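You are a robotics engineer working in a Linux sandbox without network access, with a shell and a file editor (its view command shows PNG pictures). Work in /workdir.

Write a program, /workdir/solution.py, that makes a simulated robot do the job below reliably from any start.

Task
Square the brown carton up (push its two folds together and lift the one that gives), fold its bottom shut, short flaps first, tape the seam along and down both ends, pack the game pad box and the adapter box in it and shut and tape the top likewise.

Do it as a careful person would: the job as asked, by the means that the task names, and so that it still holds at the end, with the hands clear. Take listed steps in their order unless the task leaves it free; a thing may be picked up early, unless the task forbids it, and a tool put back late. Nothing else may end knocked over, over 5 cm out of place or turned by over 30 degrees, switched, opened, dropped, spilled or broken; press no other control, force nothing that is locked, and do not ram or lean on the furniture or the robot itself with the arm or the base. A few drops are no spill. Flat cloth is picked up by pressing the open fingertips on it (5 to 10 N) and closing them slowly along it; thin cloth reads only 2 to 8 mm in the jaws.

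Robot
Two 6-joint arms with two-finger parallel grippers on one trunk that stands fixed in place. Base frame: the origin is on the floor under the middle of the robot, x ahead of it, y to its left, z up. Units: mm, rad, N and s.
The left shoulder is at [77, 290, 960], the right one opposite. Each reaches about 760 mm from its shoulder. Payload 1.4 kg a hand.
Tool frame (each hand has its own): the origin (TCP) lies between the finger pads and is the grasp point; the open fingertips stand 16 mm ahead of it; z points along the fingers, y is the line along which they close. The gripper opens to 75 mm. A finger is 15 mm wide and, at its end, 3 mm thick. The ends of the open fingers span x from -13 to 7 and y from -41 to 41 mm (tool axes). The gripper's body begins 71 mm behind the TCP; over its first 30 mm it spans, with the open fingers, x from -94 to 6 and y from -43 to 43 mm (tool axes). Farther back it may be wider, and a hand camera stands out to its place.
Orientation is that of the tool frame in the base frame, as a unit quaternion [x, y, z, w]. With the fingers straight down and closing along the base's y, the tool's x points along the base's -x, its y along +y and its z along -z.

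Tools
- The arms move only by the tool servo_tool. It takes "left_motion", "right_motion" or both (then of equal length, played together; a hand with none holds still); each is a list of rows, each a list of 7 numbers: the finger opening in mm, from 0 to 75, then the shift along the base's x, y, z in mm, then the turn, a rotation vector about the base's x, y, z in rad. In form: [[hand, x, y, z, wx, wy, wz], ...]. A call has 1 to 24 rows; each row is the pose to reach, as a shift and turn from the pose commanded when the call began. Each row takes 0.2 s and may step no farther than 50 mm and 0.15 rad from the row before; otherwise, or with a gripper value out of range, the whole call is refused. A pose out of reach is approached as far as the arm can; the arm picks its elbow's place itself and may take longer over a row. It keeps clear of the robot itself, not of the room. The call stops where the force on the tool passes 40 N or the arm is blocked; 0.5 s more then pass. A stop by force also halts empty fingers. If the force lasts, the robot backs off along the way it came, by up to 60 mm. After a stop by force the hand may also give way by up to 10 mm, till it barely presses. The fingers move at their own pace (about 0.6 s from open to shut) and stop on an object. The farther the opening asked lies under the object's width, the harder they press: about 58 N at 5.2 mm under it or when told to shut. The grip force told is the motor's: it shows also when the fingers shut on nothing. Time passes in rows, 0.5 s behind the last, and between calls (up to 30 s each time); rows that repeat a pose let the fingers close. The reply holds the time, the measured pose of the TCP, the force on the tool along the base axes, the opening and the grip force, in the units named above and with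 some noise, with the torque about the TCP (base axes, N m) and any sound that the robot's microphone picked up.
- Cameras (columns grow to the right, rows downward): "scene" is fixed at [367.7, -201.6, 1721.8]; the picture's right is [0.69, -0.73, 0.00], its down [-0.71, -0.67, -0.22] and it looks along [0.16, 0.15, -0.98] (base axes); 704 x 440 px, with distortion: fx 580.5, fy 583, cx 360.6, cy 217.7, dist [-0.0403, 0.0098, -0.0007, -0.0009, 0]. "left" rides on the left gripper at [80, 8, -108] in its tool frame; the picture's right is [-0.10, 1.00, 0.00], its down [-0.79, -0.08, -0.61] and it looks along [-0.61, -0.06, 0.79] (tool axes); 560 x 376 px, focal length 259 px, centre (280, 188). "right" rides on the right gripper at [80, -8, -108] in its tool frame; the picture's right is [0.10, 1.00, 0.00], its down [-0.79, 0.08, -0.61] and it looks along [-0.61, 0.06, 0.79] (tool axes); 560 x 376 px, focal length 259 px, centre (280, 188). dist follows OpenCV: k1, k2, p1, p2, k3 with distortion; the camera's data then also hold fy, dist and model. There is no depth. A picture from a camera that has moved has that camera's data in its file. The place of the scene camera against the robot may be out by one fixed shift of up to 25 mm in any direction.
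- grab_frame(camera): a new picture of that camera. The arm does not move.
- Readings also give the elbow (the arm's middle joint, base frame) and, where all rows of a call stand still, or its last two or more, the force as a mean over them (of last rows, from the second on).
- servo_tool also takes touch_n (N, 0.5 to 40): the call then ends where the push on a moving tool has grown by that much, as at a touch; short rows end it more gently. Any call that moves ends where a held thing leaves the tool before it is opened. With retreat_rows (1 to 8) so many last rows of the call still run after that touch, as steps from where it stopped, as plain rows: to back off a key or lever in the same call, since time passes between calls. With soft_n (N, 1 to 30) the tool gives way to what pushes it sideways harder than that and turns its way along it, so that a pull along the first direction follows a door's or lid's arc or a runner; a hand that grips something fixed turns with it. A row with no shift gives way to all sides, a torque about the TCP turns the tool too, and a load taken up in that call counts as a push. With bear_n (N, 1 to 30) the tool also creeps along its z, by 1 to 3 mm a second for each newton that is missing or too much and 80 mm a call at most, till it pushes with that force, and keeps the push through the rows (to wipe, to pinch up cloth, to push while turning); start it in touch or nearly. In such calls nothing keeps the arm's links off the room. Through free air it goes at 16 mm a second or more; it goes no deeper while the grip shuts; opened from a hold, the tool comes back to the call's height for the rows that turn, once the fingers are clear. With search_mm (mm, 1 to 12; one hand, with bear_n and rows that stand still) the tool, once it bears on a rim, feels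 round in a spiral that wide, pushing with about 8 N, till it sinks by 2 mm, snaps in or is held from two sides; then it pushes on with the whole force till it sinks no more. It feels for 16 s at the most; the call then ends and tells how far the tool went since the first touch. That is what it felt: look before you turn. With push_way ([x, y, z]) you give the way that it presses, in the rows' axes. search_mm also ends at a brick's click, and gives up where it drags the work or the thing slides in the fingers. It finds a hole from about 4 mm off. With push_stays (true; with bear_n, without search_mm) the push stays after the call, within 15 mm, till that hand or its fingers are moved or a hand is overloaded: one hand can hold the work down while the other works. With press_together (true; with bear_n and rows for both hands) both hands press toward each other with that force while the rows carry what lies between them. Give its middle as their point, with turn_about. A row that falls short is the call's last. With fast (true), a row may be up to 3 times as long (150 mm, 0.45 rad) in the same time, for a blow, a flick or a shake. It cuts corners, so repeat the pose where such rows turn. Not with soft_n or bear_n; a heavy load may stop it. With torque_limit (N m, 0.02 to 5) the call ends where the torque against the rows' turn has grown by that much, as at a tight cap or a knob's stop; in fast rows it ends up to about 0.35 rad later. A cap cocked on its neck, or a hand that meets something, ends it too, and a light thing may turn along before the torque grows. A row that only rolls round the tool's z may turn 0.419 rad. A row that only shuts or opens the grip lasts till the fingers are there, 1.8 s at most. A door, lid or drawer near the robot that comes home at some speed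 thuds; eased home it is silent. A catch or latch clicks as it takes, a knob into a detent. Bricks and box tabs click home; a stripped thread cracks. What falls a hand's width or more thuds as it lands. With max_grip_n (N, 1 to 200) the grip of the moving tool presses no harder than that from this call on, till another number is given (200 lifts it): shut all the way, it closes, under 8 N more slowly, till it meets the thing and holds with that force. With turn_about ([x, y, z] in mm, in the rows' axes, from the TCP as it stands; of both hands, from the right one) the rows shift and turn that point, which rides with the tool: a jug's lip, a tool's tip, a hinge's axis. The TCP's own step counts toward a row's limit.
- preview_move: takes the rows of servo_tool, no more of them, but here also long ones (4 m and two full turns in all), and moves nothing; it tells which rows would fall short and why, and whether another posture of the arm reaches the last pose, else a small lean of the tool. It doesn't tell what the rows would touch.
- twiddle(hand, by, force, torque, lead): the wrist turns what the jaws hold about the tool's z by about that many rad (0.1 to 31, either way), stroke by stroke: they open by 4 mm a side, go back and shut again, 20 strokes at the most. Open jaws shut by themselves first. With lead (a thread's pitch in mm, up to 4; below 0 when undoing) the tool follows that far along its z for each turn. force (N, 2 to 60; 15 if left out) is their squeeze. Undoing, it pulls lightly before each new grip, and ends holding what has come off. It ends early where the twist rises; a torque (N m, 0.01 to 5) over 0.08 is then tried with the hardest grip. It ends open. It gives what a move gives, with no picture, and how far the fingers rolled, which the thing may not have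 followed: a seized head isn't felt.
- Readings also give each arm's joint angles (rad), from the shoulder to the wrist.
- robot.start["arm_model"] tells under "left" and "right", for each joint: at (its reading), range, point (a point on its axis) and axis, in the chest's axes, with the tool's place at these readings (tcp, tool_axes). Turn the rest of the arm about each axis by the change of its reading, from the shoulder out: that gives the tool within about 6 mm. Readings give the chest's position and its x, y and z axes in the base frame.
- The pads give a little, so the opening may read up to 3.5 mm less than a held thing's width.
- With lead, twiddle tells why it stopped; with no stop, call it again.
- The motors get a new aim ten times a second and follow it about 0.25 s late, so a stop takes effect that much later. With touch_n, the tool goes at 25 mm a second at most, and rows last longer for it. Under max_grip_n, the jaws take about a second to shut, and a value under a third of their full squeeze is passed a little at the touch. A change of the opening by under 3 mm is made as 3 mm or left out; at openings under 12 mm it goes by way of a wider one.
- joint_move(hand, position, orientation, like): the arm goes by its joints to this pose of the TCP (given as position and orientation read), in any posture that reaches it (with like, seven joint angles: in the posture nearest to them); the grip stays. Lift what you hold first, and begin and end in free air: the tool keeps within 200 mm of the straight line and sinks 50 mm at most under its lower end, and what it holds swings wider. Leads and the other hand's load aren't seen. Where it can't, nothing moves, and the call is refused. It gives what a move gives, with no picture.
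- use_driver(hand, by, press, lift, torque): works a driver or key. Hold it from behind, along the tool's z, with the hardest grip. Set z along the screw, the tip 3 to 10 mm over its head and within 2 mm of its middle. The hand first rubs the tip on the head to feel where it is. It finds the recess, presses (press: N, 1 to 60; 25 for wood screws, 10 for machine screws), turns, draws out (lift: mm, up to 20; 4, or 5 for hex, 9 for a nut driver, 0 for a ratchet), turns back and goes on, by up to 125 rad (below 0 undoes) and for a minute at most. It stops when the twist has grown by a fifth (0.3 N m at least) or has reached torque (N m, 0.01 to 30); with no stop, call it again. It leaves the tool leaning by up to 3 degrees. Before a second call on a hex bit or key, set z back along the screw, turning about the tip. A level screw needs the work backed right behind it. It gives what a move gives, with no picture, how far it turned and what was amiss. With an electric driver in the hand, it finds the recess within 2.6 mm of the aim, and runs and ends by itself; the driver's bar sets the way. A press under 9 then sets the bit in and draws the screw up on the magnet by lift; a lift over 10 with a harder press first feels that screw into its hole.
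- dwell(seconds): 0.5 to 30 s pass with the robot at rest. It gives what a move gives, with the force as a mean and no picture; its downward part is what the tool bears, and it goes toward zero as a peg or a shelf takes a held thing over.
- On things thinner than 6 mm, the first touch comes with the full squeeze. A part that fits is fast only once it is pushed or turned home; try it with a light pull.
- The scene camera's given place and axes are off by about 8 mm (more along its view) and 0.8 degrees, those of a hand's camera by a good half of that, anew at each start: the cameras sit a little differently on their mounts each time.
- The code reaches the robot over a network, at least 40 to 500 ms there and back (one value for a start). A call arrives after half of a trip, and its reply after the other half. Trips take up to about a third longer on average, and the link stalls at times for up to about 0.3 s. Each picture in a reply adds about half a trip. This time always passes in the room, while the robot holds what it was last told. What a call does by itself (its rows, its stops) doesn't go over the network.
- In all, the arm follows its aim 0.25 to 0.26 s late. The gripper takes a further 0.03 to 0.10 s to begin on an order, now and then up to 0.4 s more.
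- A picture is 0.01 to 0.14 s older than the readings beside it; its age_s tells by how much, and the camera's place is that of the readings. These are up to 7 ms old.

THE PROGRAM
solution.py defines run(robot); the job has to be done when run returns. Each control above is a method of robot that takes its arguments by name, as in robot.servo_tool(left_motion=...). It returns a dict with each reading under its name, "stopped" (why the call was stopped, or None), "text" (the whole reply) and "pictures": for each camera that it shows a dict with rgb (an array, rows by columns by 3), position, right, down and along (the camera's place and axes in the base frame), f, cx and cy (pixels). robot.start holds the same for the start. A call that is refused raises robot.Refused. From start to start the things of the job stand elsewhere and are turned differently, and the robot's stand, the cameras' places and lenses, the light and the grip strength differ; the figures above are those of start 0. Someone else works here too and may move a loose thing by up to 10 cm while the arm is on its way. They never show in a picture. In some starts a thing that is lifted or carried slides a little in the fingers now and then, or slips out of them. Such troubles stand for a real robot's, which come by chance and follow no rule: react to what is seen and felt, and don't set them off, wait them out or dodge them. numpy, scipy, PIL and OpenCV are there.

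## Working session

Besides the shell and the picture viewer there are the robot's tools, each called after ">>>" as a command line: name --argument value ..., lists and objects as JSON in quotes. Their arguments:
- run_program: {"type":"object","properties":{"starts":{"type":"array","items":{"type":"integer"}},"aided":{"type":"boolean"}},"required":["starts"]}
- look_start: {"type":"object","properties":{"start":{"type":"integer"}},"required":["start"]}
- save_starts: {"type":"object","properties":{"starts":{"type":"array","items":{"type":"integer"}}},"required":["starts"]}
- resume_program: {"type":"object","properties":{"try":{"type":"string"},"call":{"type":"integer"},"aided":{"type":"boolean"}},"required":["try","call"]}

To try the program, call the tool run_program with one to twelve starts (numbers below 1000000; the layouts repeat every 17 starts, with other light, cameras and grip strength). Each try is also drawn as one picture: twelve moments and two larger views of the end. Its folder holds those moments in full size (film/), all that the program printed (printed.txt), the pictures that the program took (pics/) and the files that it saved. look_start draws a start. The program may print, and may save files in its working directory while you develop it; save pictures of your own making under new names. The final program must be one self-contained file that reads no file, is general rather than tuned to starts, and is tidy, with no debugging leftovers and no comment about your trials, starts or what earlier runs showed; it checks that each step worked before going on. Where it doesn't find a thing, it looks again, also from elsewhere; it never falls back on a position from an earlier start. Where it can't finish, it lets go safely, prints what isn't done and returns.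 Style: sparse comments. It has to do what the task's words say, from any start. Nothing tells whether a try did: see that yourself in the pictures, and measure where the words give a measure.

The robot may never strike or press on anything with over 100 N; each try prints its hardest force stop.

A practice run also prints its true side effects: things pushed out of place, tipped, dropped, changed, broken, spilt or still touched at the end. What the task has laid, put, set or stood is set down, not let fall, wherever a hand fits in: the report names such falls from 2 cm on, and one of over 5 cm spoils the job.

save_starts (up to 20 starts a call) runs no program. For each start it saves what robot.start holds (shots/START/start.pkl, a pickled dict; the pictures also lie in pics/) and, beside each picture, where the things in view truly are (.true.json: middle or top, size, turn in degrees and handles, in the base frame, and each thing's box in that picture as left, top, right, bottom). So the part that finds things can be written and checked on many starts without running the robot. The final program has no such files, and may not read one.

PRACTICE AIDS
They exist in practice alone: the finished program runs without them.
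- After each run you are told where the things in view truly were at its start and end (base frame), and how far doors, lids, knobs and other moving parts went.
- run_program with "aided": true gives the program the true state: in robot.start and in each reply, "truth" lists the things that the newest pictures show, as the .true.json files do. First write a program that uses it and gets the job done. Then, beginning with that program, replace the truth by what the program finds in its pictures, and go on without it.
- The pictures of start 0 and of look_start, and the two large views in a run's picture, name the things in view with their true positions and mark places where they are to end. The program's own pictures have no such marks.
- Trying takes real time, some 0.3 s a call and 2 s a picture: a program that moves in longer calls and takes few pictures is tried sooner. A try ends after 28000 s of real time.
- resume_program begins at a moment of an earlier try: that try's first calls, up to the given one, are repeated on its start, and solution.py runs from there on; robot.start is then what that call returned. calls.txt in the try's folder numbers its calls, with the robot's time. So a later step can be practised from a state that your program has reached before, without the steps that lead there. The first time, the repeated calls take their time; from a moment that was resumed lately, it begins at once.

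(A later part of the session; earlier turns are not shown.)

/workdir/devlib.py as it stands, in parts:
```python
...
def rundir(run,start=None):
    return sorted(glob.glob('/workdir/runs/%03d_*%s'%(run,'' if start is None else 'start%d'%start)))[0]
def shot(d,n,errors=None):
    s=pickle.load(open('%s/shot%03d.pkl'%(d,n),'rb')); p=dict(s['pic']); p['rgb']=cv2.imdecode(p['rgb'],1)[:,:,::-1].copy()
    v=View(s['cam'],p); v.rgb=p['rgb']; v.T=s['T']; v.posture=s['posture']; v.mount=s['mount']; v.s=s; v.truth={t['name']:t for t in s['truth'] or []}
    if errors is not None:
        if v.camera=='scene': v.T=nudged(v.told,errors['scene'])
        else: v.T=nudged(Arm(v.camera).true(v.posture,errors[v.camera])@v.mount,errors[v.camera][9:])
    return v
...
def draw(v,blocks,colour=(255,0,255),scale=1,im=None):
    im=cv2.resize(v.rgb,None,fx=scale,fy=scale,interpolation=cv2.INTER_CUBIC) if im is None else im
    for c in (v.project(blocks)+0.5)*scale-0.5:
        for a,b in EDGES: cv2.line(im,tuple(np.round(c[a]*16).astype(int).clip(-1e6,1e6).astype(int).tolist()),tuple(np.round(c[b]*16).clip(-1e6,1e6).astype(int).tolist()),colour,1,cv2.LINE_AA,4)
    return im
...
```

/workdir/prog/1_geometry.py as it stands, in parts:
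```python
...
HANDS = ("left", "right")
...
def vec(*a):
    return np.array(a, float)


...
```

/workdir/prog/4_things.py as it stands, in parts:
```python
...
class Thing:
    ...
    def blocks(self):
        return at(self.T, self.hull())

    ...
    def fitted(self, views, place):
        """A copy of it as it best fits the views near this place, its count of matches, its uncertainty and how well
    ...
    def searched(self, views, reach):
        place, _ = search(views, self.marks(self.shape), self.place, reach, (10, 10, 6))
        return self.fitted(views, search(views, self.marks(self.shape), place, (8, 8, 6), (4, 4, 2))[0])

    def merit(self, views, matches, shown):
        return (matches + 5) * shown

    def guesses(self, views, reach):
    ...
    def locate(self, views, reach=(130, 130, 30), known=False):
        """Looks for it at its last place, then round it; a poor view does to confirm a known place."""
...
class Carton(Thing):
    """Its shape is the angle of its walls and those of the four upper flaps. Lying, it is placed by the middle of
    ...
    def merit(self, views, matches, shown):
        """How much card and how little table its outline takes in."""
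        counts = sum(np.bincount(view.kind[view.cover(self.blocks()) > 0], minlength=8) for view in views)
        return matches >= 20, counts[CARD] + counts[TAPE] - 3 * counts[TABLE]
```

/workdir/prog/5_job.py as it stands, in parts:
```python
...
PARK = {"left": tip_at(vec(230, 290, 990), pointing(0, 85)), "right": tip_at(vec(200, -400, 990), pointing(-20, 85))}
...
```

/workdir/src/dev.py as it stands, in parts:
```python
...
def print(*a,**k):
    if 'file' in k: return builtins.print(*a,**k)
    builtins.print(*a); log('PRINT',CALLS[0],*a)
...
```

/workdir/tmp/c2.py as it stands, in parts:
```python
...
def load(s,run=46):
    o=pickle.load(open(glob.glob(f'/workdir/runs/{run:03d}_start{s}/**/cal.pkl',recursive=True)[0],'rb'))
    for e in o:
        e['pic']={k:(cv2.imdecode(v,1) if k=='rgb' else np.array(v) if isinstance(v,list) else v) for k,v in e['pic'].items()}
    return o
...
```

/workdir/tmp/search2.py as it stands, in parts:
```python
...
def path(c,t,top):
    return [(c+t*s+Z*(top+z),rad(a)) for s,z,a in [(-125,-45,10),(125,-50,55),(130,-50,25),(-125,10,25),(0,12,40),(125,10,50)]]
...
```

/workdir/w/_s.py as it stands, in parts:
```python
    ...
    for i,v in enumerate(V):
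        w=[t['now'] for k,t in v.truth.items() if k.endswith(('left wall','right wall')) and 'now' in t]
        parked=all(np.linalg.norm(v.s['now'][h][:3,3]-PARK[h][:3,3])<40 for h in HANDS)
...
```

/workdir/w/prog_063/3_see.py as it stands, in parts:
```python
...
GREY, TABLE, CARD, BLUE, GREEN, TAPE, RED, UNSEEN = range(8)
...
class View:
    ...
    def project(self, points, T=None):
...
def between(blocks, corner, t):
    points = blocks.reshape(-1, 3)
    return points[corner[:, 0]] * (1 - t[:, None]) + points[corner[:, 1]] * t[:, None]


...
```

```bash
cd /workdir; ./p <<'E' | cut -c1-150
out=[]
for s,i in ((113,41),(113,48),(112,49),(121,41)):
    v=shot(rundir(64,s),i); c=Carton((0,0,0)); vars(c).update(v.s['state']['carton'])
    c.maybe=[{"shape": vec(angle, 0, 0, 0, 0), "doubt": vec(doubt, 0.1, 0.1, 0.1, 0.1)} for angle, doubt in ((90, 15), (55, 15), (25, 15), (2, 2))]
    if i!=41 or s!=113: L=log; log=lambda *a:0
    ok=c.locate([v]); 
    im=draw(v,c.blocks()); p=v.project(c.blocks().mean((0,1))[None])[0].astype(int)
    im=cv2.copyMakeBorder(im,200,200,200,200,0); out.append(im[p[1]+50:p[1]+350,p[0]+50:p[0]+350])
cv2.imwrite('tmp/a.png',np.hstack(out)[:,:,::-1])
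E
```

```text
   locate carton ['scene'] [ 430.5 -104.2   -3.    85.1    0.     0.     0.     0. ] shown 0.74 bare 0.25 unsure [ 0.7 12.   0.3] 150
   locate carton ['scene'] [ 428.3 -150.5   -2.9   91.3    0.     0.     0.     0. ] shown 0.9 bare 0.01 unsure [0.3 0.6 0.2] 278
   locate carton ['scene'] [ 430.1 -115.5   -2.9   80.5    0.     0.     0.     0. ] shown 0.94 bare 0.04 unsure [0.6 8.8 0.3] 166
   locate carton ['scene'] [ 430.6 -104.1   -2.7   74.2    0.     0.     0.     0. ] shown 0.98 bare 0.0 unsure [0.3 0.8 0.2] 219
   locate carton ['scene'] [ 430.2 -102.2   -2.8   32.8    0.     0.     0.     0. ] shown 0.76 bare 0.24 unsure [0.4 1.  0.3] 114
   locate carton ['scene'] [ 430.  -119.9   -2.9   80.4    0.     0.     0.     0. ] shown 0.99 bare 0.0 unsure [0.6 7.4 0.2] 237
   locate carton ['scene'] [430.3 -98.6  -2.9   1.9   0.    0.    0.    0. ] shown 0.75 bare 0.24 unsure [0.5 0.6 0.3] 128
   locate carton ['scene'] [435.2   3.1  -2.8   2.    0.    0.    0.    0. ] shown 0.71 bare 0.22 unsure [0.6 0.4 0.2] 143
   locate carton ['scene'] [ 430.  -113.3   -6.7   89.8    0.     0.     0.     0. ] shown 0.69 bare 0.29 unsure [ 1.5 11.9  0.4] 94
   locate carton ['scene'] [ 424.6 -159.5   -6.6   91.4    0.     0.     0.     0. ] shown 0.9 bare 0.0 unsure [0.3 0.6 0.2] 224
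   locate carton ['scene'] [ 428.4 -129.4   -6.7   80.6    0.     0.     0.     0. ] shown 0.99 bare 0.0 unsure [1.1 7.4 0.2] 189
   locate carton ['scene'] [ 428.5 -128.6   -6.7   80.3    0.     0.     0.     0. ] shown 0.99 bare 0.0 unsure [1.1 7.3 0.2] 186
   locate carton ['scene'] [ 428.2 -109.8   -6.3   25.4    0.     0.     0.     0. ] shown 0.76 bare 0.24 unsure [0.5 1.1 0.3] 98
   locate carton ['scene'] [ 428.9 -125.1   -6.8   79.1    0.     0.     0.     0. ] shown 0.99 bare 0.0 unsure [1.  7.  0.2] 171
   locate carton ['scene'] [ 428.1 -107.5   -6.6    1.9    0.     0.     0.     0. ] shown 0.75 bare 0.24 unsure [0.5 0.6 0.3] 127
   locate carton ['scene'] [ 481.9 -114.4   -7.3    0.6    0.     0.     0.     0. ] shown 0.74 bare 0.25 unsure [0.6 0.6 0.3] 115
   locate carton ['scene'] [499.5 -92.2  -4.7  89.9   0.    0.    0.    0. ] shown 0.52 bare 0.46 unsure [11.8  8.8  5.2] 1
   locate carton ['scene'] [ 432.5 -155.2   -2.6   83.3    0.     0.     0.     0. ] shown 0.97 bare 0.01 unsure [0.6 5.6 0.2] 171
   locate carton ['scene'] [499.4 -92.5  -1.3  59.    0.    0.    0.    0. ] shown 0.66 bare 0.31 unsure [12.  11.3  0.7] 23
   locate carton ['scene'] [ 434.  -136.7   -2.5   76.6    0.     0.     0.     0. ] shown 0.98 bare 0.01 unsure [0.6 5.5 0.2] 165
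   locate carton ['scene'] [504.7 -92.3  -3.4   0.6   0.    0.    0.    0. ] shown 0.66 bare 0.34 unsure [ 1.4 12.   1.1] 45
   locate carton ['scene'] [ 434.7 -120.8   -2.6   77.8    0.     0.     0.     0. ] shown 0.72 bare 0.26 unsure [ 0.8 12.   0.4] 87
   locate carton ['scene'] [ 503.6 -120.8   -3.4    0.6    0.     0.     0.     0. ] shown 0.74 bare 0.25 unsure [0.7 0.7 0.4] 108
   locate carton ['scene'] [ 434.2 -116.8   -2.6    1.5    0.     0.     0.     0. ] shown 0.72 bare 0.23 unsure [0.5 0.7 0.3] 110
   locate carton ['scene'] [389.9 -93.1  -2.   89.7   0.    0.    0.    0. ] shown 0.65 bare 0.33 unsure [ 1.4 12.   1.3] 26
   locate carton ['scene'] [ 388.  -151.4   -1.8   92.4    0.     0.     0.     0. ] shown 0.98 bare 0.0 unsure [0.8 1.2 0.5] 98
   locate carton ['scene'] [389.4 -98.6  -1.2  70.4   0.    0.    0.    0. ] shown 0.96 bare 0.02 unsure [1.1 1.4 0.6] 70
   locate carton ['scene'] [392.1 -94.1  -4.9  66.4   0.    0.    0.    0. ] shown 0.91 bare 0.06 unsure [1.6 2.2 1.3] 45
   locate carton ['scene'] [389.8 -96.5  -3.   17.1   0.    0.    0.    0. ] shown 0.74 bare 0.25 unsure [1.2 1.6 0.9] 65
   locate carton ['scene'] [515.8 -87.3 -51.1  25.1   0.    0.    0.    0. ] shown 0.8 bare 0.14 unsure [7.9 5.5 1.5] 10
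   locate carton ['scene'] [389.6 -93.2  -2.    1.5   0.    0.    0.    0. ] shown 0.74 bare 0.25 unsure [1.1 1.1 0.6] 78
   locate carton ['scene'] [522.8 -76.4 -54.3   2.1   0.    0.    0.    0. ] shown 0.8 bare 0.15 unsure [3.  4.1 1.3] 11
```

View /workdir/tmp/a.png

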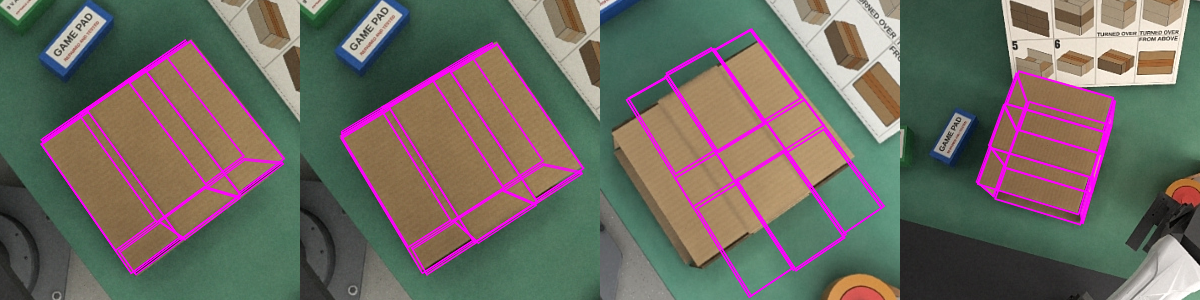

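```bash
cd /workdir; ./ed <<'E'
between('4','    def guesses(self, views, reach):','    def locate(','''    def guesses(self, views, reach):
        """Fits at its last place and round it, or the best fit of any state that it may be in; the first is expected."""
        fits = []
        for changes in self.maybe:
            state = copy(self)
            vars(state).update(changes)
            for found in (state.fitted(views, state.place), state.searched(views, self.LOST)):
                fits.append((found[0].merit(views, found[1], found[3]) * (1.2 if changes is self.maybe[0] else 1), found))
        if fits:
            yield max(fits, key=lambda f: f[0])[1]
        else:
            yield self.fitted(views, self.place)
            yield self.searched(views, reach)

''')
sub('4','''        """How much card and how little table its outline takes in."""
''','''        """The more card and the less table its outline takes in, the better."""
''')
sub('4','return matches >= 20, counts[CARD] + counts[TAPE] - 3 * counts[TABLE]','return matches * (counts[CARD] + counts[TAPE] - 3 * counts[TABLE])')
E
cat > tmp/t1.py <<'E'
from multiprocessing import Pool
def one(d):
    global log
    log=lambda *a:0; out=[]; n=0
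    for i in range(20,80):
        if not os.path.exists(d+'/shot%03d.pkl'%i): break
        s=pickle.load(open(d+'/shot%03d.pkl'%i,'rb'))
        w=[t['now'] for t in s['truth'] or [] if t['name'].endswith(('left wall','right wall')) and 'now' in t]
        parked=all(np.linalg.norm(s['now'][h][:3,3]-PARK[h][:3,3])<40 for h in HANDS)
        if s['cam']=='scene' and w and w[0]>6 and s['state']['carton']['stance']==0 and (parked or n==0) and n<5:
            v=shot(d,i); n+=1; c=Carton((0,0,0)); vars(c).update(v.s['state']['carton']); c.place=c.place+(0,22*(n==1),0)
            c.maybe=[{"shape": vec(angle, 0, 0, 0, 0), "doubt": vec(doubt, 0.1, 0.1, 0.1, 0.1)} for angle, doubt in ((90, 15), (55, 15), (25, 15), (2, 2))]
            ok=c.locate([v]); out.append('%s%s/%d'%('P'*parked,int(c.shape[0]) if ok else '?',w[0]))
    return d[5:].replace('start','')+':'+','.join(out)
import multiprocessing as mp
with mp.get_context('fork').Pool(8) as p: print('  '.join(p.map(one,sorted(glob.glob('runs/06[1-4]_*')))))
E
nproc; ./p < tmp/t1.py
```

```text
2
   locate carton ['scene'] [ 440.5 -146.3   -3.7   93.4    0.     0.     0.     0. ] shown 0.98 bare 0.01 unsure [0.6 0.9 0.4] 110
   locate carton ['scene'] [ 440.4 -146.3   -3.7   93.4    0.     0.     0.     0. ] shown 0.97 bare 0.01 unsure [0.6 0.9 0.4] 110
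   locate carton ['scene'] [ 444.5 -145.7   -3.8   63.5    0.     0.     0.     0. ] shown 0.78 bare 0.21 unsure [3.6 1.2 0.6] 58
   locate carton ['scene'] [ 444.4 -145.8   -4.    64.3    0.     0.     0.     0. ] shown 0.78 bare 0.21 unsure [3.7 1.2 0.6] 56
   locate carton ['scene'] [ 454.9 -144.2   -3.9   39.1    0.     0.     0.     0. ] shown 0.76 bare 0.2 unsure [3.6 1.  0.6] 60
   locate carton ['scene'] [ 436.1 -140.9   -3.8   22.2    0.     0.     0.     0. ] shown 0.75 bare 0.2 unsure [2.3 0.7 0.4] 59
   locate carton ['scene'] [ 436.9 -140.6   -3.8    2.     0.     0.     0.     0. ] shown 0.76 bare 0.21 unsure [2.3 0.6 0.4] 66
   locate carton ['scene'] [ 437.3 -140.5   -3.8    2.     0.     0.     0.     0. ] shown 0.75 bare 0.22 unsure [2.3 0.6 0.4] 63
   locate carton ['scene'] [ 439.7 -140.5   -3.9   90.3    0.     0.     0.     0. ] shown 0.95 bare 0.01 unsure [0.7 1.9 0.4] 101
   locate carton ['scene'] [ 439.8 -139.9   -3.9   90.     0.     0.     0.     0. ] shown 0.94 bare 0.02 unsure [0.7 1.3 0.4] 113
   locate carton ['scene'] [ 443.9 -139.9   -4.    61.7    0.     0.     0.     0. ] shown 0.77 bare 0.16 unsure [3.8 1.2 0.8] 49
   locate carton ['scene'] [ 444.1 -139.9   -4.2   61.7    0.     0.     0.     0. ] shown 0.78 bare 0.16 unsure [3.8 1.2 0.7] 50
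   locate carton ['scene'] [ 474.7 -138.1   -4.6    4.5    0.     0.     0.     0. ] shown 0.73 bare 0.12 unsure [1.1 0.8 0.5] 115
   locate carton ['scene'] [ 475.  -137.8   -4.5    3.     0.     0.     0.     0. ] shown 0.74 bare 0.13 unsure [1.  0.8 0.5] 110
   locate carton ['scene'] [ 474.9 -137.8   -4.3    1.5    0.     0.     0.     0. ] shown 0.74 bare 0.14 unsure [0.9 0.8 0.4] 103
   locate carton ['scene'] [ 475.1 -137.7   -4.3    1.5    0.     0.     0.     0. ] shown 0.74 bare 0.14 unsure [0.9 0.8 0.4] 103
   locate carton ['scene'] [ 425.7 -146.4   -3.9   92.6    0.     0.     0.     0. ] shown 0.56 bare 0.0 unsure [0.7 7.9 0.3] 121
   locate carton ['scene'] [ 426.  -141.3   -3.9   90.7    0.     0.     0.     0. ] shown 0.56 bare 0.0 unsure [0.7 7.3 0.4] 123
   locate carton ['scene'] [ 425.5 -154.2   -3.8   81.5    0.     0.     0.     0. ] shown 0.53 bare 0.0 unsure [0.9 7.6 0.7] 63
   locate carton ['scene'] [431.9 -87.1  -5.5  73.9   0.    0.    0.    0. ] shown 0.56 bare 0.12 unsure [1.5 8.6 0.7] 56
   locate carton ['scene'] [ 425.3 -153.7   -3.8   25.     0.     0.     0.     0. ] shown 0.38 bare 0.26 unsure [ 1.1 12.   0.8] 36
   locate carton ['scene'] [431.5 -77.8  -5.4  18.7   0.    0.    0.    0. ] shown 0.56 bare 0.12 unsure [0.9 1.2 0.7] 62
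   locate carton ['scene'] [ 425.3 -153.7   -3.8    2.     0.     0.     0.     0. ] shown 0.36 bare 0.25 unsure [ 1.1 12.   0.8] 36
   locate carton ['scene'] [430.5 -73.4  -3.8   1.6   0.    0.    0.    0. ] shown 0.56 bare 0.15 unsure [0.6 0.8 0.4] 94
   locate carton ['scene'] [ 425.9 -143.1   -3.8   91.5    0.     0.     0.     0. ] shown 1.0 bare 0.0 unsure [0.4 0.6 0.2] 186
   locate carton ['scene'] [ 425.9 -143.1   -3.8   91.5    0.     0.     0.     0. ] shown 1.0 bare 0.0 unsure [0.4 0.6 0.2] 186
   locate carton ['scene'] [ 426.3 -139.2   -3.8   82.4    0.     0.     0.     0. ] shown 0.89 bare 0.1 unsure [0.7 4.9 0.4] 94
   locate carton ['scene'] [434.9 -78.8  -8.4  62.5   0.    0.    0.    0. ] shown 0.96 bare 0.03 unsure [0.7 2.  0.4] 66
   locate carton ['scene'] [ 426.  -142.1   -3.8   25.2    0.     0.     0.     0. ] shown 0.62 bare 0.32 unsure [ 0.9 12.   0.5] 53
   locate carton ['scene'] [476.1 -59.6 -20.5  34.4   0.    0.    0.    0. ] shown 0.82 bare 0.18 unsure [1.6 2.7 0.5] 31
   locate carton ['scene'] [ 426.  -142.2   -3.9    1.8    0.     0.     0.     0. ] shown 0.62 bare 0.32 unsure [ 1.  12.   0.4] 67
   locate carton ['scene'] [520.2 -29.  -47.4   2.1   0.    0.    0.    0. ] shown 0.77 bare 0.21 unsure [2.1 1.9 0.9] 15
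   locate carton ['scene'] [499.5 -92.2  -4.7  89.9   0.    0.    0.    0. ] shown 0.52 bare 0.46 unsure [11.8  8.8  5.2] 1
   locate carton ['scene'] [ 432.5 -155.2   -2.6   83.3    0.     0.     0.     0. ] shown 0.97 bare 0.01 unsure [0.6 5.6 0.2] 171
   locate carton ['scene'] [499.4 -92.5  -1.3  59.    0.    0.    0.    0. ] shown 0.66 bare 0.31 unsure [12.  11.3  0.7] 23
   locate carton ['scene'] [ 434.  -136.7   -2.5   76.6    0.     0.     0.     0. ] shown 0.98 bare 0.01 unsure [0.6 5.5 0.2] 165
   locate carton ['scene'] [504.7 -92.3  -3.4   0.6   0.    0.    0.    0. ] shown 0.66 bare 0.34 unsure [ 1.4 12.   1.1] 45
   locate carton ['scene'] [ 434.7 -120.8   -2.6   77.8    0.     0.     0.     0. ] shown 0.72 bare 0.26 unsure [ 0.8 12.   0.4] 87
   locate carton ['scene'] [ 503.6 -120.8   -3.4    0.6    0.     0.     0.     0. ] shown 0.74 bare 0.25 unsure [0.7 0.7 0.4] 108
   locate carton ['scene'] [ 434.2 -116.8   -2.6    1.5    0.     0.     0.     0. ] shown 0.72 bare 0.23 unsure [0.5 0.7 0.3] 110
   locate carton ['scene'] [ 496.8 -134.6   -3.6   90.     0.     0.     0.     0. ] shown 0.56 bare 0.41 unsure [12. 12.  6.] 0
   locate carton ['scene'] [ 443.  -215.4    0.8  100.     0.     0.     0.     0. ] shown 0.94 bare 0.05 unsure [0.9 2.  0.9] 50
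   locate carton ['scene'] [ 496.7 -138.6   -2.9   58.2    0.     0.     0.     0. ] shown 0.86 bare 0.1 unsure [12.   1.2  0.7] 37
   locate carton ['scene'] [ 444.2 -135.5   -3.1   57.8    0.     0.     0.     0. ] shown 0.99 bare 0.0 unsure [0.4 0.8 0.2] 208
   locate carton ['scene'] [ 500.9 -138.4   -5.6    5.9    0.     0.     0.     0. ] shown 0.78 bare 0.2 unsure [1.9 1.  0.6] 85
   locate carton ['scene'] [ 444.2 -135.4   -3.1   57.8    0.     0.     0.     0. ] shown 0.99 bare 0.0 unsure [0.4 0.8 0.2] 206
   locate carton ['scene'] [ 503.4 -137.4   -5.1    2.4    0.     0.     0.     0. ] shown 0.78 bare 0.2 unsure [0.9 1.  0.5] 105
   locate carton ['scene'] [ 491.3 -153.1  -20.2    1.9    0.     0.     0.     0. ] shown 0.79 bare 0.16 unsure [1.6 1.9 0.6] 17
   locate carton ['scene'] [ 443.6 -133.2   -2.4   82.6    0.     0.     0.     0. ] shown 0.9 bare 0.09 unsure [ 0.7 11.2  0.5] 68
   locate carton ['scene'] [ 443.  -196.    -0.7   98.2    0.     0.     0.     0. ] shown 0.91 bare 0.09 unsure [0.6 9.4 0.5] 55
   locate carton ['scene'] [ 443.1 -126.5   -3.1   44.4    0.     0.     0.     0. ] shown 0.94 bare 0.06 unsure [0.6 7.3 0.3] 86
   locate carton ['scene'] [445.1 -93.8  -2.5  18.3   0.    0.    0.    0. ] shown 0.99 bare 0.0 unsure [0.4 0.6 0.2] 263
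   locate carton ['scene'] [ 444.6 -114.6   -2.7   18.3    0.     0.     0.     0. ] shown 0.91 bare 0.07 unsure [0.6 8.1 0.2] 151
   locate carton ['scene'] [445.1 -93.7  -2.5  18.2   0.    0.    0.    0. ] shown 0.99 bare 0.0 unsure [0.4 0.6 0.2] 259
   locate carton ['scene'] [ 444.4 -132.3   -1.5    6.9    0.     0.     0.     0. ] shown 0.86 bare 0.08 unsure [ 0.7 11.9  0.3] 80
   locate carton ['scene'] [445.8 -91.9  -2.3  14.7   0.    0.    0.    0. ] shown 0.99 bare 0.0 unsure [0.4 0.6 0.2] 246
   locate carton ['scene'] [ 428.2 -151.    -3.    91.6    0.     0.     0.     0. ] shown 0.71 bare 0.0 unsure [0.3 1.4 0.2] 184
   locate carton ['scene'] [ 428.2 -150.9   -3.    91.5    0.     0.     0.     0. ] shown 0.71 bare 0.0 unsure [0.3 1.4 0.2] 202
   locate carton ['scene'] [ 428.  -155.3   -2.9   84.4    0.     0.     0.     0. ] shown 0.67 bare 0.06 unsure [ 0.7 12.   0.3] 147
   locate carton ['scene'] [ 430.  -120.    -3.    80.6    0.     0.     0.     0. ] shown 0.82 bare 0.0 unsure [0.6 8.1 0.2] 186
   locate carton ['scene'] [ 427.4 -155.1   -2.7   24.6    0.     0.     0.     0. ] shown 0.55 bare 0.16 unsure [ 0.7 12.   0.4] 68
   locate carton ['scene'] [ 430.3 -102.2   -2.9   32.6    0.     0.     0.     0. ] shown 0.71 bare 0.01 unsure [0.4 1.  0.3] 114
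   locate carton ['scene'] [ 427.4 -155.2   -2.8    2.     0.     0.     0.     0. ] shown 0.52 bare 0.19 unsure [ 0.7 12.   0.4] 62
   locate carton ['scene'] [430.4 -98.6  -3.    1.9   0.    0.    0.    0. ]   locate carton ['scene'] [ 400.7 -153.3   -2.5   92.8    0.     0.     0.     0. ] shown 0.98 bare 0.01 unsure [0.8 4.  0.5] 86
   locate carton ['scene'] [ 448.8 -141.    -2.2   87.5    0.     0.     0.     0. ] shown 0.92 bare 0.01 unsure [8.5 1.3 0.7] 60
   locate carton ['scene'] [ 401.5 -138.7   -2.3   76.8    0.     0.     0.     0. ] shown 0.83 bare 0.15 unsure [0.9 1.3 0.7] 60
   locate carton ['scene'] [ 478.5 -137.7  -47.2   51.4    0.     0.     0.     0. ] shown 0.78 bare 0.16 unsure [4.8 4.1 1.5] 11
   locate carton ['scene'] [ 401.6 -134.1   -2.4   24.3    0.     0.     0.     0. ] shown 0.71 bare 0.22 unsure [0.9 1.3 0.6] 62
   locate carton ['scene'] [ 526.4 -109.2  -54.3   20.2    0.     0.     0.     0. ] shown 0.79 bare 0.15 unsure [6.8 5.  1.4] 9
   locate carton ['scene'] [ 401.4 -133.1   -2.4    1.5    0.     0.     0.     0. ] shown 0.7 bare 0.25 unsure [0.9 0.9 0.5] 80
   locate carton ['scene'] [545.8 -92.8 -52.5   2.3   0.    0.    0.    0. ] shown 0.82 bare 0.12 unsure [2.8 3.7 1.2] 12
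   locate carton ['scene'] [ 413.5 -144.8   -5.5   93.1    0.     0.     0.     0. ] shown 0.75 bare 0.0 unsure [1.9 1.  0.7] 59
   locate carton ['scene'] [ 463.1 -149.2   -5.4   91.2    0.     0.     0.     0. ] shown 0.78 bare 0.02 unsure [6.8 1.6 1.2] 32
   locate carton ['scene'] [ 413.1 -142.7   -5.4   60.5    0.     0.     0.     0. ] shown 0.78 bare 0.01 unsure [2.  1.3 0.9] 40
   locate carton ['scene'] [515.3 -86.5 -35.2  66.6   0.    0.    0.    0. ] shown 0.82 bare 0.0 unsure [11.2  7.3  5.8] 7
   locate carton ['scene'] [ 413.4 -148.6   -6.4   25.     0.     0.     0.     0. ] shown 0.57 bare 0.38 unsure [3.3 8.7 3. ] 14
   locate carton ['scene'] [586.9 -55.2 -53.6  19.5   0.    0.    0.    0. ] shown 0.92 bare 0.0 unsure [11.5 10.6  2.7] 7
   locate carton ['scene'] [ 414.3 -152.9   -7.6    1.6    0.     0.     0.     0. ] shown 0.57 bare 0.38 unsure [ 3.8 11.9  2.3] 9
   locate carton ['scene'] [595.2 -35.6 -48.    1.8   0.    0.    0.    0. ] shown 0.94 bare 0.03 unsure [10.   8.   3.1] 5
   locate carton ['scene'] [ 437.9 -141.1   -1.2   93.9    0.     0.     0.     0. ] shown 0.99 bare 0.01 unsure [0.5 1.  0.3] 146
   locate carton ['scene'] [ 437.9 -140.9   -1.2   93.8    0.     0.     0.     0. ] shown 0.99 bare 0.01 unsure [0.5 1.  0.3] 149
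   locate carton ['scene'] [ 438.4 -140.4   -1.3   77.8    0.     0.     0.     0. ] shown 0.86 bare 0.14 unsure [0.7 1.2 0.4] 112
   locate carton ['scene'] [ 438.4 -140.5   -1.2   77.8    0.     0.     0.     0. ] shown 0.86 bare 0.14 unsure [0.7 1.2 0.4] 112
   locate carton ['scene'] [ 438.7 -140.2   -1.3   75.2    0.     0.     0.     0. ] shown 0.85 bare 0.14 unsure [0.7 1.2 0.4] 113
   locate carton ['scene'] [ 438.7 -139.9   -1.3   74.2    0.     0.     0.     0. ] shown 0.85 bare 0.14 unsure [0.7 1.1 0.4] 110
   locate carton ['scene'] [ 438.3 -135.8   -1.3    2.     0.     0.     0.     0. ] shown 0.79 bare 0.21 unsure [0.7 0.7 0.4] 99
   locate carton ['scene'] [ 438.3 -135.8   -1.3    2.     0.     0.     0.     0. ] shown 0.79 bare 0.21 unsure [0.7 0.7 0.4] 99
   locate carton ['scene'] [ 422.  -153.6   -1.3   93.1    0.     0.     0.     0. ] shown 0.99 bare 0.01 unsure [ 0.5 10.7  0.3] 169
   locate carton ['scene'] [ 422.2 -143.2   -1.2   89.4    0.     0.     0.     0. ] shown 0.98 bare 0.01 unsure [ 0.5 11.   0.3] 174
   locate carton ['scene'] [ 422.4 -133.2   -1.2   84.4    0.     0.     0.     0. ] shown 0.95 bare 0.02 unsure [0.4 1.  0.3] 145
   locate carton ['scene'] [ 422.5 -133.1   -1.3   85.7    0.     0.     0.     0. ] shown 0.95 bare 0.01 unsure [0.4 1.4 0.3] 187
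   locate carton ['scene'] [ 422.5 -133.    -1.2   78.8    0.     0.     0.     0. ] shown 0.88 bare 0.09 unsure [0.5 1.1 0.4] 135
   locate carton ['scene'] [ 471.5 -131.5   -3.1    5.8    0.     0.     0.     0. ] shown 0.72 bare 0.1 unsure [1.3 1.1 0.6] 104
   locate carton ['scene'] [ 421.1 -127.7   -1.3    2.     0.     0.     0.     0. ] shown 0.73 bare 0.09 unsure [0.6 0.7 0.3] 114
   locate carton ['scene'] [ 472.5 -129.    -1.9    1.2    0.     0.     0.     0. ] shown 0.73 bare 0.09 unsure [0.9 0.7 0.4] 106
   locate carton ['scene'] [ 443.8 -150.6   -3.3   91.3    0.     0.     0.     0. ] shown 0.49 bare 0.0 unsure [ 0.8 10.5  0.4] 102
   locate carton ['scene'] [ 443.9 -147.6   -3.3   90.1    0.     0.     0.     0. ] shown 0.49 bare 0.0 unsure [ 0.8 10.4  0.4] 102
   locate carton ['scene'] [ 443.9 -153.6   -3.1   80.7    0.     0.     0.     0. ] shown 0.48 bare 0.13 unsure [ 0.9 12.   0.9] 55
   locate carton ['scene'] [447.7 -83.6  -3.1  82.1   0.    0.    0.    0. ] shown 0.31 bare 0.43 unsure [ 0.9 12.   0.6] 70
   locate carton ['scene'] [ 439.5 -153.2   -2.9   25.     0.     0.     0.     0. ] shown 0.27 bare 0.45 unsure [ 1.7 12.   1.4] 24
   locate carton ['scene'] [447.5 -96.5  -3.6  72.5   0.    0.    0.    0. ] shown 0.54 bare 0.0 unsure [0.9 8.5 0.4] 98
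   locate carton ['scene'] [ 439.5 -153.2   -2.9    2.     0.     0.     0.     0. ] shown 0.25 bare 0.44 unsure [ 1.7 12.   1.4] 24
   locate carton ['scene'] [493.  -22.2 -45.7   2.1   0.    0.    0.    0. ] shown 0.48 bare 0.16 unsure [3.8 4.6 2.3] 4
   locate carton ['scene'] [ 387.7 -149.9   -2.    91.9    0.     0.     0.     0. ] shown 0.66 bare 0.0 unsure [1.1 7.4 0.7] 54
   locate carton ['scene'] [ 387.6 -149.7   -2.1   91.8    0.     0.     0.     0. ] shown 0.66 bare 0.0 unsure [1.2 7.1 0.7] 55
   locate carton ['scene'] [ 387.8 -150.    -1.8   55.     0.     0.     0.     0. ] shown 0.56 bare 0.07 unsure [ 1.3 12.   1.3] 26
   locate carton ['scene'] [389.4 -98.8  -1.7  73.9   0.    0.    0.    0. ] shown 0.76 bare 0.03 unsure [1.1 1.3 0.6] 81
   locate carton ['scene'] [ 388.  -141.3   -2.1   25.8    0.     0.     0.     0. ] shown 0.53 bare 0.21 unsure [1.2 8.7 1.3] 26
   locate carton ['scene'] [443.2 -98.4  -2.4  27.3   0.    0.    0.    0. ] shown 0.63 bare 0.06 unsure [12.   1.6  1. ] 25
   locate carton ['scene'] [ 387.7 -150.    -1.9    2.     0.     0.     0.     0. ] shown 0.48 bare 0.27 unsure [ 1.1 12.   1.1] 29
   locate carton ['scene'] [478.9 -31.1 -45.    2.1   0.    0.    0.    0. ] shown 0.71 bare 0.19 unsure [4.3 5.8 2.4] 6
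   locate carton ['scene'] [389.9 -93.1  -2.   89.7   0.    0.    0.    0. ] shown 0.65 bare 0.33 unsure [ 1.4 12.   1.3] 26
   locate carton ['scene'] [ 388.  -151.4   -1.8   92.4    0.     0.     0.     0. ] shown 0.98 bare 0.0 unsure [0.8 1.2 0.5] 98
   locate carton ['scene'] [389.4 -98.6  -1.2  70.4   0.    0.    0.    0. ] shown 0.96 bare 0.02 unsure [1.1 1.4 0.6] 70
   locate carton ['scene'] [392.1 -94.1  -4.9  66.4   0.    0.    0.    0. ] shown 0.91 bare 0.06 unsure [1.6 2.2 1.3] 45
   locate carton ['scene'] [389.8 -96.5  -3.   17.1   0.    0.    0.    0. ] shown 0.74 bare 0.25 unsure [1.2 1.6 0.9] 65
< truncated lines 118-290 >
...2 -147.7    0.4   61.2    0.     0.     0.     0. ] shown 0.79 bare 0.21 unsure [4.2 1.4 0.7] 49
   locate carton ['scene'] [ 459.6 -149.6   -3.4   47.3    0.     0.     0.     0. ] shown 0.76 bare 0.23 unsure [2.8 1.2 0.8] 55
   locate carton ['scene'] [ 461.4 -144.4    0.2   32.     0.     0.     0.     0. ] shown 0.75 bare 0.23 unsure [4.6 0.8 0.5] 59
   locate carton ['scene'] [ 478.4 -148.1   -2.4   13.6    0.     0.     0.     0. ] shown 0.74 bare 0.25 unsure [1.5 0.9 0.6] 99
   locate carton ['scene'] [ 447.5 -143.8    0.2    2.     0.     0.     0.     0. ] shown 0.78 bare 0.22 unsure [12.   0.7  0.5] 54
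   locate carton ['scene'] [ 465.6 -111.6  -23.8    1.9    0.     0.     0.     0. ] shown 0.72 bare 0.22 unsure [2.2 3.2 1.9] 23
   locate carton ['scene'] [ 433.5 -150.8   -0.3   93.5    0.     0.     0.     0. ] shown 0.99 bare 0.0 unsure [0.4 1.  0.3] 162
   locate carton ['scene'] [ 433.5 -150.7   -0.3   93.5    0.     0.     0.     0. ] shown 0.99 bare 0.0 unsure [0.4 1.  0.3] 168
   locate carton ['scene'] [ 433.7 -150.1   -0.3   80.4    0.     0.     0.     0. ] shown 0.87 bare 0.12 unsure [0.6 1.2 0.4] 119
   locate carton ['scene'] [ 433.7 -150.1   -0.3   80.4    0.     0.     0.     0. ] shown 0.87 bare 0.12 unsure [0.6 1.2 0.4] 119
   locate carton ['scene'] [ 433.9 -150.    -0.2   76.6    0.     0.     0.     0. ] shown 0.86 bare 0.14 unsure [0.6 1.2 0.5] 114
   locate carton ['scene'] [ 433.9 -149.8   -0.2   76.4    0.     0.     0.     0. ] shown 0.86 bare 0.14 unsure [0.6 1.2 0.4] 114
   locate carton ['scene'] [ 432.8 -145.3   -0.4    2.1    0.     0.     0.     0. ] shown 0.8 bare 0.2 unsure [0.7 0.7 0.3] 116
   locate carton ['scene'] [ 432.8 -145.3   -0.4    2.1    0.     0.     0.     0. ] shown 0.79 bare 0.21 unsure [0.7 0.7 0.3] 115
   locate carton ['scene'] [ 432.5 -151.7   -0.6   93.7    0.     0.     0.     0. ] shown 0.98 bare 0.0 unsure [0.6 1.1 0.4] 131
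   locate carton ['scene'] [ 432.5 -151.8   -0.6   93.8    0.     0.     0.     0. ] shown 0.98 bare 0.01 unsure [0.6 1.1 0.4] 128
   locate carton ['scene'] [ 433.1 -151.    -0.5   77.8    0.     0.     0.     0. ] shown 0.84 bare 0.15 unsure [0.9 1.3 0.5] 88
   locate carton ['scene'] [ 495.3 -132.5  -53.2   50.2    0.     0.     0.     0. ] shown 0.78 bare 0.22 unsure [4.2 3.5 2.2] 16
   locate carton ['scene'] [ 433.6 -150.7   -0.5   74.4    0.     0.     0.     0. ] shown 0.82 bare 0.16 unsure [0.9 1.3 0.6] 88
   locate carton ['scene'] [ 458.7 -152.1   -4.2   41.     0.     0.     0.     0. ] shown 0.77 bare 0.2 unsure [3.1 1.3 0.8] 60
   locate carton ['scene'] [ 432.7 -146.5   -0.7    1.8    0.     0.     0.     0. ] shown 0.74 bare 0.24 unsure [0.8 0.8 0.4] 90
   locate carton ['scene'] [ 463.3 -151.1   -3.6    2.     0.     0.     0.     0. ] shown 0.75 bare 0.23 unsure [3.7 1.2 0.8] 47
 bare 0.09 unsure [2.7 3.1 0.9] 15
   locate carton ['scene'] [ 404.7 -129.2   -3.5  100.3    0.     0.     0.     0. ] shown 0.9 bare 0.05 unsure [ 1.2 11.   0.9] 42
   locate carton ['scene'] [ 405.4 -120.2   -3.5   96.8    0.     0.     0.     0. ] shown 0.9 bare 0.06 unsure [ 1.2 10.9  0.9] 42
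   locate carton ['scene'] [ 404.  -138.5   -3.7   42.8    0.     0.     0.     0. ] shown 0.73 bare 0.25 unsure [ 1.2 10.4  0.9] 38
   locate carton ['scene'] [411.2 -37.8  -5.6  14.2   0.    0.    0.    0. ] shown 0.99 bare 0.0 unsure [0.8 0.9 0.2] 199
   locate carton ['scene'] [ 403.  -133.2   -5.5   12.8    0.     0.     0.     0. ] shown 0.76 bare 0.24 unsure [ 1.5 11.7  0.6] 62
   locate carton ['scene'] [411.3 -37.4  -5.6  13.8   0.    0.    0.    0. ] shown 0.99 bare 0.0 unsure [0.8 0.9 0.2] 199
   locate carton ['scene'] [ 404.4 -134.    -4.2    2.3    0.     0.     0.     0. ] shown 0.76 bare 0.24 unsure [ 1.5 12.   0.7] 48
   locate carton ['scene'] [412.8 -34.6  -5.3   6.6   0.    0.    0.    0. ] shown 0.97 bare 0.0 unsure [0.8 0.8 0.3] 164
   locate carton ['scene'] [403.1 -36.6  -6.4  90.    0.    0.    0.    0. ] shown 0.45 bare 0.5 unsure [ 2.3 11.9  1.8] 20
   locate carton ['scene'] [ 388.5 -177.    -5.    92.4    0.     0.     0.     0. ] shown 0.89 bare 0.07 unsure [ 1.5 11.4  0.9] 41
   locate carton ['scene'] [403.8 -40.1  -9.6  43.    0.    0.    0.    0. ] shown 0.61 bare 0.26 unsure [ 2.4 10.4  1.2] 45
   locate carton ['scene'] [ 393.5 -119.2   -6.5   15.     0.     0.     0.     0. ] shown 0.98 bare 0.0 unsure [0.7 0.8 0.2] 207
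   locate carton ['scene'] [400.1 -41.2  -5.8  12.4   0.    0.    0.    0. ] shown 0.73 bare 0.18 unsure [ 1.9 11.6  0.6] 90
   locate carton ['scene'] [ 393.6 -119.    -6.4   14.6    0.     0.     0.     0. ] shown 0.98 bare 0.0 unsure [0.7 0.8 0.2] 206
   locate carton ['scene'] [402.9 -36.2  -5.8   3.3   0.    0.    0.    0. ] shown 0.74 bare 0.18 unsure [ 1.6 11.8  0.5] 78
   locate carton ['scene'] [ 395.5 -117.6   -6.1    6.4    0.     0.     0.     0. ] shown 0.98 bare 0.0 unsure [0.8 0.7 0.3] 167
 shown 0.69 bare 0.01 unsure [0.5 0.6 0.3] 127
   locate carton ['scene'] [ 430.5 -104.2   -3.    85.1    0.     0.     0.     0. ] shown 0.74 bare 0.25 unsure [ 0.7 12.   0.3] 150
   locate carton ['scene'] [ 428.3 -150.5   -2.9   91.3    0.     0.     0.     0. ] shown 0.9 bare 0.01 unsure [0.3 0.6 0.2] 278
   locate carton ['scene'] [ 430.1 -115.5   -2.9   80.5    0.     0.     0.     0. ] shown 0.94 bare 0.04 unsure [0.6 8.8 0.3] 166
   locate carton ['scene'] [ 430.6 -104.1   -2.7   74.2    0.     0.     0.     0. ] shown 0.98 bare 0.0 unsure [0.3 0.8 0.2] 219
   locate carton ['scene'] [ 430.2 -102.2   -2.8   32.8    0.     0.     0.     0. ] shown 0.76 bare 0.24 unsure [0.4 1.  0.3] 114
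   locate carton ['scene'] [ 430.  -119.9   -2.9   80.4    0.     0.     0.     0. ] shown 0.99 bare 0.0 unsure [0.6 7.4 0.2] 237
   locate carton ['scene'] [430.3 -98.6  -2.9   1.9   0.    0.    0.    0. ] shown 0.75 bare 0.24 unsure [0.5 0.6 0.3] 128
   locate carton ['scene'] [435.2   3.1  -2.8   2.    0.    0.    0.    0. ] shown 0.71 bare 0.22 unsure [0.6 0.4 0.2] 143
   locate carton ['scene'] [ 430.  -113.3   -6.7   89.8    0.     0.     0.     0. ] shown 0.69 bare 0.29 unsure [ 1.5 11.9  0.4] 94
   locate carton ['scene'] [ 424.6 -159.5   -6.6   91.4    0.     0.     0.     0. ] shown 0.9 bare 0.0 unsure [0.3 0.6 0.2] 224
   locate carton ['scene'] [ 428.4 -129.4   -6.7   80.6    0.     0.     0.     0. ] shown 0.99 bare 0.0 unsure [1.1 7.4 0.2] 189
   locate carton ['scene'] [ 428.5 -128.6   -6.7   80.3    0.     0.     0.     0. ] shown 0.99 bare 0.0 unsure [1.1 7.3 0.2] 186
   locate carton ['scene'] [ 428.2 -109.8   -6.3   25.4    0.     0.     0.     0. ] shown 0.76 bare 0.24 unsure [0.5 1.1 0.3] 98
   locate carton ['scene'] [ 428.9 -125.1   -6.8   79.1    0.     0.     0.     0. ] shown 0.99 bare 0.0 unsure [1.  7.  0.2] 171
   locate carton ['scene'] [ 428.1 -107.5   -6.6    1.9    0.     0.     0.     0. ] shown 0.75 bare 0.24 unsure [0.5 0.6 0.3] 127
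   locate carton ['scene'] [ 481.9 -114.4   -7.3    0.6    0.     0.     0.     0. ] shown 0.74 bare 0.25 unsure [0.6 0.6 0.3] 115
   locate carton ['scene'] [ 427.4 -112.2   -9.5   89.5    0.     0.     0.     0. ] shown 0.7 bare 0.29 unsure [ 2.  11.8  0.4] 94
   locate carton ['scene'] [ 419.6 -159.    -9.5   91.2    0.     0.     0.     0. ] shown 0.9 bare 0.0 unsure [0.3 0.6 0.2] 220
   locate carton ['scene'] [ 425.  -128.6   -9.6   80.3    0.     0.     0.     0. ] shown 0.99 bare 0.0 unsure [1.4 7.3 0.2] 181
   locate carton ['scene'] [ 425.1 -128.3   -9.6   80.1    0.     0.     0.     0. ] shown 0.99 bare 0.0 unsure [1.4 7.2 0.2] 182
   locate carton ['scene'] [ 424.1 -109.1   -8.9   23.6    0.     0.     0.     0. ] shown 0.76 bare 0.24 unsure [0.6 1.2 0.4] 92
   locate carton ['scene'] [ 424.1 -109.1   -8.9   23.6    0.     0.     0.     0. ] shown 0.76 bare 0.24 unsure [0.6 1.2 0.4] 92
   locate carton ['scene'] [ 424.  -106.2   -9.4    1.8    0.     0.     0.     0. ] shown 0.76 bare 0.24 unsure [0.5 0.7 0.3] 118
   locate carton ['scene'] [ 477.1 -115.2  -10.2    0.8    0.     0.     0.     0. ] shown 0.75 bare 0.24 unsure [0.6 0.6 0.3] 118
   locate carton ['scene'] [ 430.8 -145.2   -1.1   92.7    0.     0.     0.     0. ] shown 0.96 bare 0.01 unsure [0.5 4.2 0.3] 145
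   locate carton ['scene'] [ 430.8 -142.5   -1.    91.8    0.     0.     0.     0. ] shown 0.97 bare 0.02 unsure [0.5 3.9 0.3] 145
   locate carton ['scene'] [ 430.7 -153.3   -0.9   84.4    0.     0.     0.     0. ] shown 0.72 bare 0.24 unsure [ 0.7 12.   0.5] 76
   locate carton ['scene'] [ 471.5 -112.5  -26.8   57.9    0.     0.     0.     0. ] shown 0.81 bare 0.15 unsure [5.2 4.1 2.2] 15
   locate carton ['scene'] [ 430.3 -153.3   -1.    25.     0.     0.     0.     0. ] shown 0.61 bare 0.2 unsure [ 0.7 12.   0.6] 44
   locate carton ['scene'] [ 516.7 -106.3   -1.5    0.1    0.     0.     0.     0. ] shown 0.74 bare 0.09 unsure [1.1 0.7 0.4] 103
   locate carton ['scene'] [ 430.3 -140.5   -1.2    1.5    0.     0.     0.     0. ] shown 0.64 bare 0.19 unsure [0.6 7.6 0.6] 54
   locate carton ['scene'] [ 461.5 -104.9   -0.9    1.9    0.     0.     0.     0. ] shown 0.74 bare 0.12 unsure [3.6 0.7 0.4] 57
   locate carton ['scene'] [ 425.2 -149.1   -0.3   93.6    0.     0.     0.     0. ] shown 0.99 bare 0.0 unsure [0.5 1.  0.3] 147
   locate carton ['scene'] [ 425.2 -149.    -0.3   93.6    0.     0.     0.     0. ] shown 0.99 bare 0.0 unsure [0.5 1.  0.3] 149
   locate carton ['scene'] [ 425.4 -148.6   -0.2   82.2    0.     0.     0.     0. ] shown 0.87 bare 0.12 unsure [0.7 1.1 0.4] 113
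   locate carton ['scene'] [ 425.4 -148.5   -0.2   82.5    0.     0.     0.     0. ] shown 0.88 bare 0.12 unsure [0.7 1.1 0.4] 115
   locate carton ['scene'] [ 425.6 -148.3   -0.3   77.8    0.     0.     0.     0. ] shown 0.85 bare 0.14 unsure [0.7 1.1 0.4] 120
   locate carton ['scene'] [ 425.7 -148.1   -0.3   77.6    0.     0.     0.     0. ] shown 0.85 bare 0.14 unsure [0.7 1.1 0.4] 118
   locate carton ['scene'] [ 424.8 -143.6   -0.4    2.     0.     0.     0.     0. ] shown 0.78 bare 0.21 unsure [0.7 0.7 0.4] 99
   locate carton ['scene'] [ 424.8 -143.6   -0.4    2.     0.     0.     0.     0. ] shown 0.78 bare 0.21 unsure [0.7 0.7 0.4] 101
   locate carton ['scene'] [ 402.4 -148.5   -2.4   93.     0.     0.     0.     0. ] shown 0.95 bare 0.01 unsure [0.9 4.  0.6] 85
   locate carton ['scene'] [ 402.6 -146.6   -2.3   92.3    0.     0.     0.     0. ] shown 0.95 bare 0.01 unsure [0.9 4.3 0.6] 86
   locate carton ['scene'] [ 403.2 -136.3   -2.1   75.1    0.     0.     0.     0. ] shown 0.81 bare 0.18 unsure [1.  1.4 0.8] 60
   locate carton ['scene'] [ 463.1 -176.2   46.    58.7    0.     0.     0.     0. ] shown 0.65 bare 0.11 unsure [6.  5.7 3.9] 6
   locate carton ['scene'] [ 403.  -133.6   -2.1   29.4    0.     0.     0.     0. ] shown 0.71 bare 0.21 unsure [1.  1.4 0.7] 68
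   locate carton ['scene'] [ 403.8 -135.2   -1.8   58.6    0.     0.     0.     0. ] shown 0.74 bare 0.21 unsure [1.1 1.5 0.8] 56
   locate carton ['scene'] [ 403.  -131.1   -2.4    1.7    0.     0.     0.     0. ] shown 0.7 bare 0.21 unsure [1.  1.  0.5] 77
   locate carton ['scene'] [ 477.5 -135.5   -3.3    2.6    0.     0.     0.     0. ] shown 0.72 bare 0.14 unsure [3.9 1.5 1. ] 52
   locate carton ['scene'] [ 432.8 -151.2   -4.2   91.3    0.     0.     0.     0. ] shown 0.54 bare 0.0 unsure [0.7 8.  0.4] 111
   locate carton ['scene'] [ 433.1 -146.5   -4.3   89.6    0.     0.     0.     0. ] shown 0.54 bare 0.0 unsure [0.8 8.2 0.4] 109
   locate carton ['scene'] [ 432.7 -154.8   -4.2   80.1    0.     0.     0.     0. ] shown 0.51 bare 0.11 unsure [ 1.  12.   0.8] 60
   locate carton ['scene'] [437.8 -85.   -4.2  81.    0.    0.    0.    0. ] shown 0.33 bare 0.48 unsure [ 1.  12.   0.5] 73
   locate carton ['scene'] [ 426.5 -153.2   -1.7   25.1    0.     0.     0.     0. ] shown 0.34 bare 0.4 unsure [ 1.4 11.9  1.2] 26
   locate carton ['scene'] [429.7 -86.1  -3.   21.3   0.    0.    0.    0. ] shown 0.51 bare 0.17 unsure [0.8 1.3 0.6] 74
   locate carton ['scene'] [ 423.8 -154.    -3.9    2.     0.     0.     0.     0. ] shown 0.31 bare 0.44 unsure [ 1.4 12.   1.2] 28
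   locate carton ['scene'] [428.8 -83.1  -4.1   1.8   0.    0.    0.    0. ] shown 0.48 bare 0.19 unsure [0.6 0.8 0.4] 88
   locate carton ['scene'] [ 421.9 -153.8   -1.3   93.1    0.     0.     0.     0. ] shown 0.97 bare 0.0 unsure [ 0.4 10.5  0.3] 150
   locate carton ['scene'] [ 422.1 -143.9   -1.3   89.5    0.     0.     0.     0. ] shown 0.98 bare 0.0 unsure [ 0.5 10.9  0.3] 150
   locate carton ['scene'] [ 422.1 -153.4   -1.2   81.1    0.     0.     0.     0. ] shown 0.78 bare 0.11 unsure [ 0.6 12.   0.5] 83
   locate carton ['scene'] [ 422.8 -123.6   -1.3   82.2    0.     0.     0.     0. ] shown 0.95 bare 0.01 unsure [0.4 0.9 0.3] 184
   locate carton ['scene'] [ 422.2 -153.4   -1.1   77.3    0.     0.     0.     0. ] shown 0.77 bare 0.12 unsure [ 0.6 12.   0.5] 76
   locate carton ['scene'] [ 422.7 -123.5   -1.3   82.2    0.     0.     0.     0. ] shown 0.95 bare 0.01 unsure [0.4 0.9 0.3] 177
   locate carton ['scene'] [ 418.2 -153.1   -1.1    2.     0.     0.     0.     0. ] shown 0.65 bare 0.09 unsure [ 0.6 12.   0.5] 58
   locate carton ['scene'] [ 470.2 -119.6   -1.9    1.3    0.     0.     0.     0. ] shown 0.73 bare 0.06 unsure [0.8 0.7 0.4] 97
   locate carton ['scene'] [ 453.1 -150.7    0.8   90.8    0.     0.     0.     0. ] shown 0.53 bare 0.0 unsure [ 0.5 10.9  0.4] 110
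   locate carton ['scene'] [ 453.1 -150.6    0.8   90.7    0.     0.     0.     0. ] shown 0.53 bare 0.0 unsure [ 0.5 10.9  0.4] 110
   locate carton ['scene'] [ 453.2 -152.2    1.    78.6    0.     0.     0.     0. ] shown 0.51 bare 0.06 unsure [ 0.8 12.   1.2] 45
   locate carton ['scene'] [452.5 -92.    0.8  80.1   0.    0.    0.    0. ] shown 0.39 bare 0.38 unsure [ 0.6 12.   0.5] 71
   locate carton ['scene'] [ 445.2 -151.3    0.9   30.5    0.     0.     0.     0. ] shown 0.34 bare 0.36 unsure [ 1.  11.9  1.1] 32
   locate carton ['scene'] [444.8 -87.7   1.3  16.4   0.    0.    0.    0. ] shown 0.51 bare 0.17 unsure [0.8 1.1 0.6] 71
   locate carton ['scene'] [ 445.4 -152.2    1.1    2.     0.     0.     0.     0. ] shown 0.29 bare 0.42 unsure [ 1.1 12.   1.2] 26
   locate carton ['scene'] [476.9 -58.7 -22.1   1.9   0.    0.    0.    0. ] shown 0.49 bare 0.2 unsure [2.7 5.3 1.1] 6
061_35:93/92  061_52:90/92  061_53:92/92  061_56:93/92  061_59:?/92  061_61:93/92  061_63:?/92  061_64:90/92  062_52:90/92  062_57:91/92  062_59:?/92  062_60:91/92  062_62:93/92  062_65:93/92  062_66:92/92  062_67:93/92  063_100:93/92  063_101:?/92  063_102:?/92  063_103:93/92  063_104:92/92  063_105:?/92  063_106:?/92  063_107:93/92  063_108:91/92  063_109:93/92  064_110:?/92  064_111:83/92  064_112:?/92,P91/92,P?/82,P57/57,P18/17  064_113:91/92,P91/92,P91/92,P91/92  064_114:91/92  064_115:75/92,P91/92  064_116:93/92  064_117:93/92  064_118:82/92  064_119:?/92  064_120:?/92  064_121:73/92,P92/92,P68/67,P14/12,P14/13
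```

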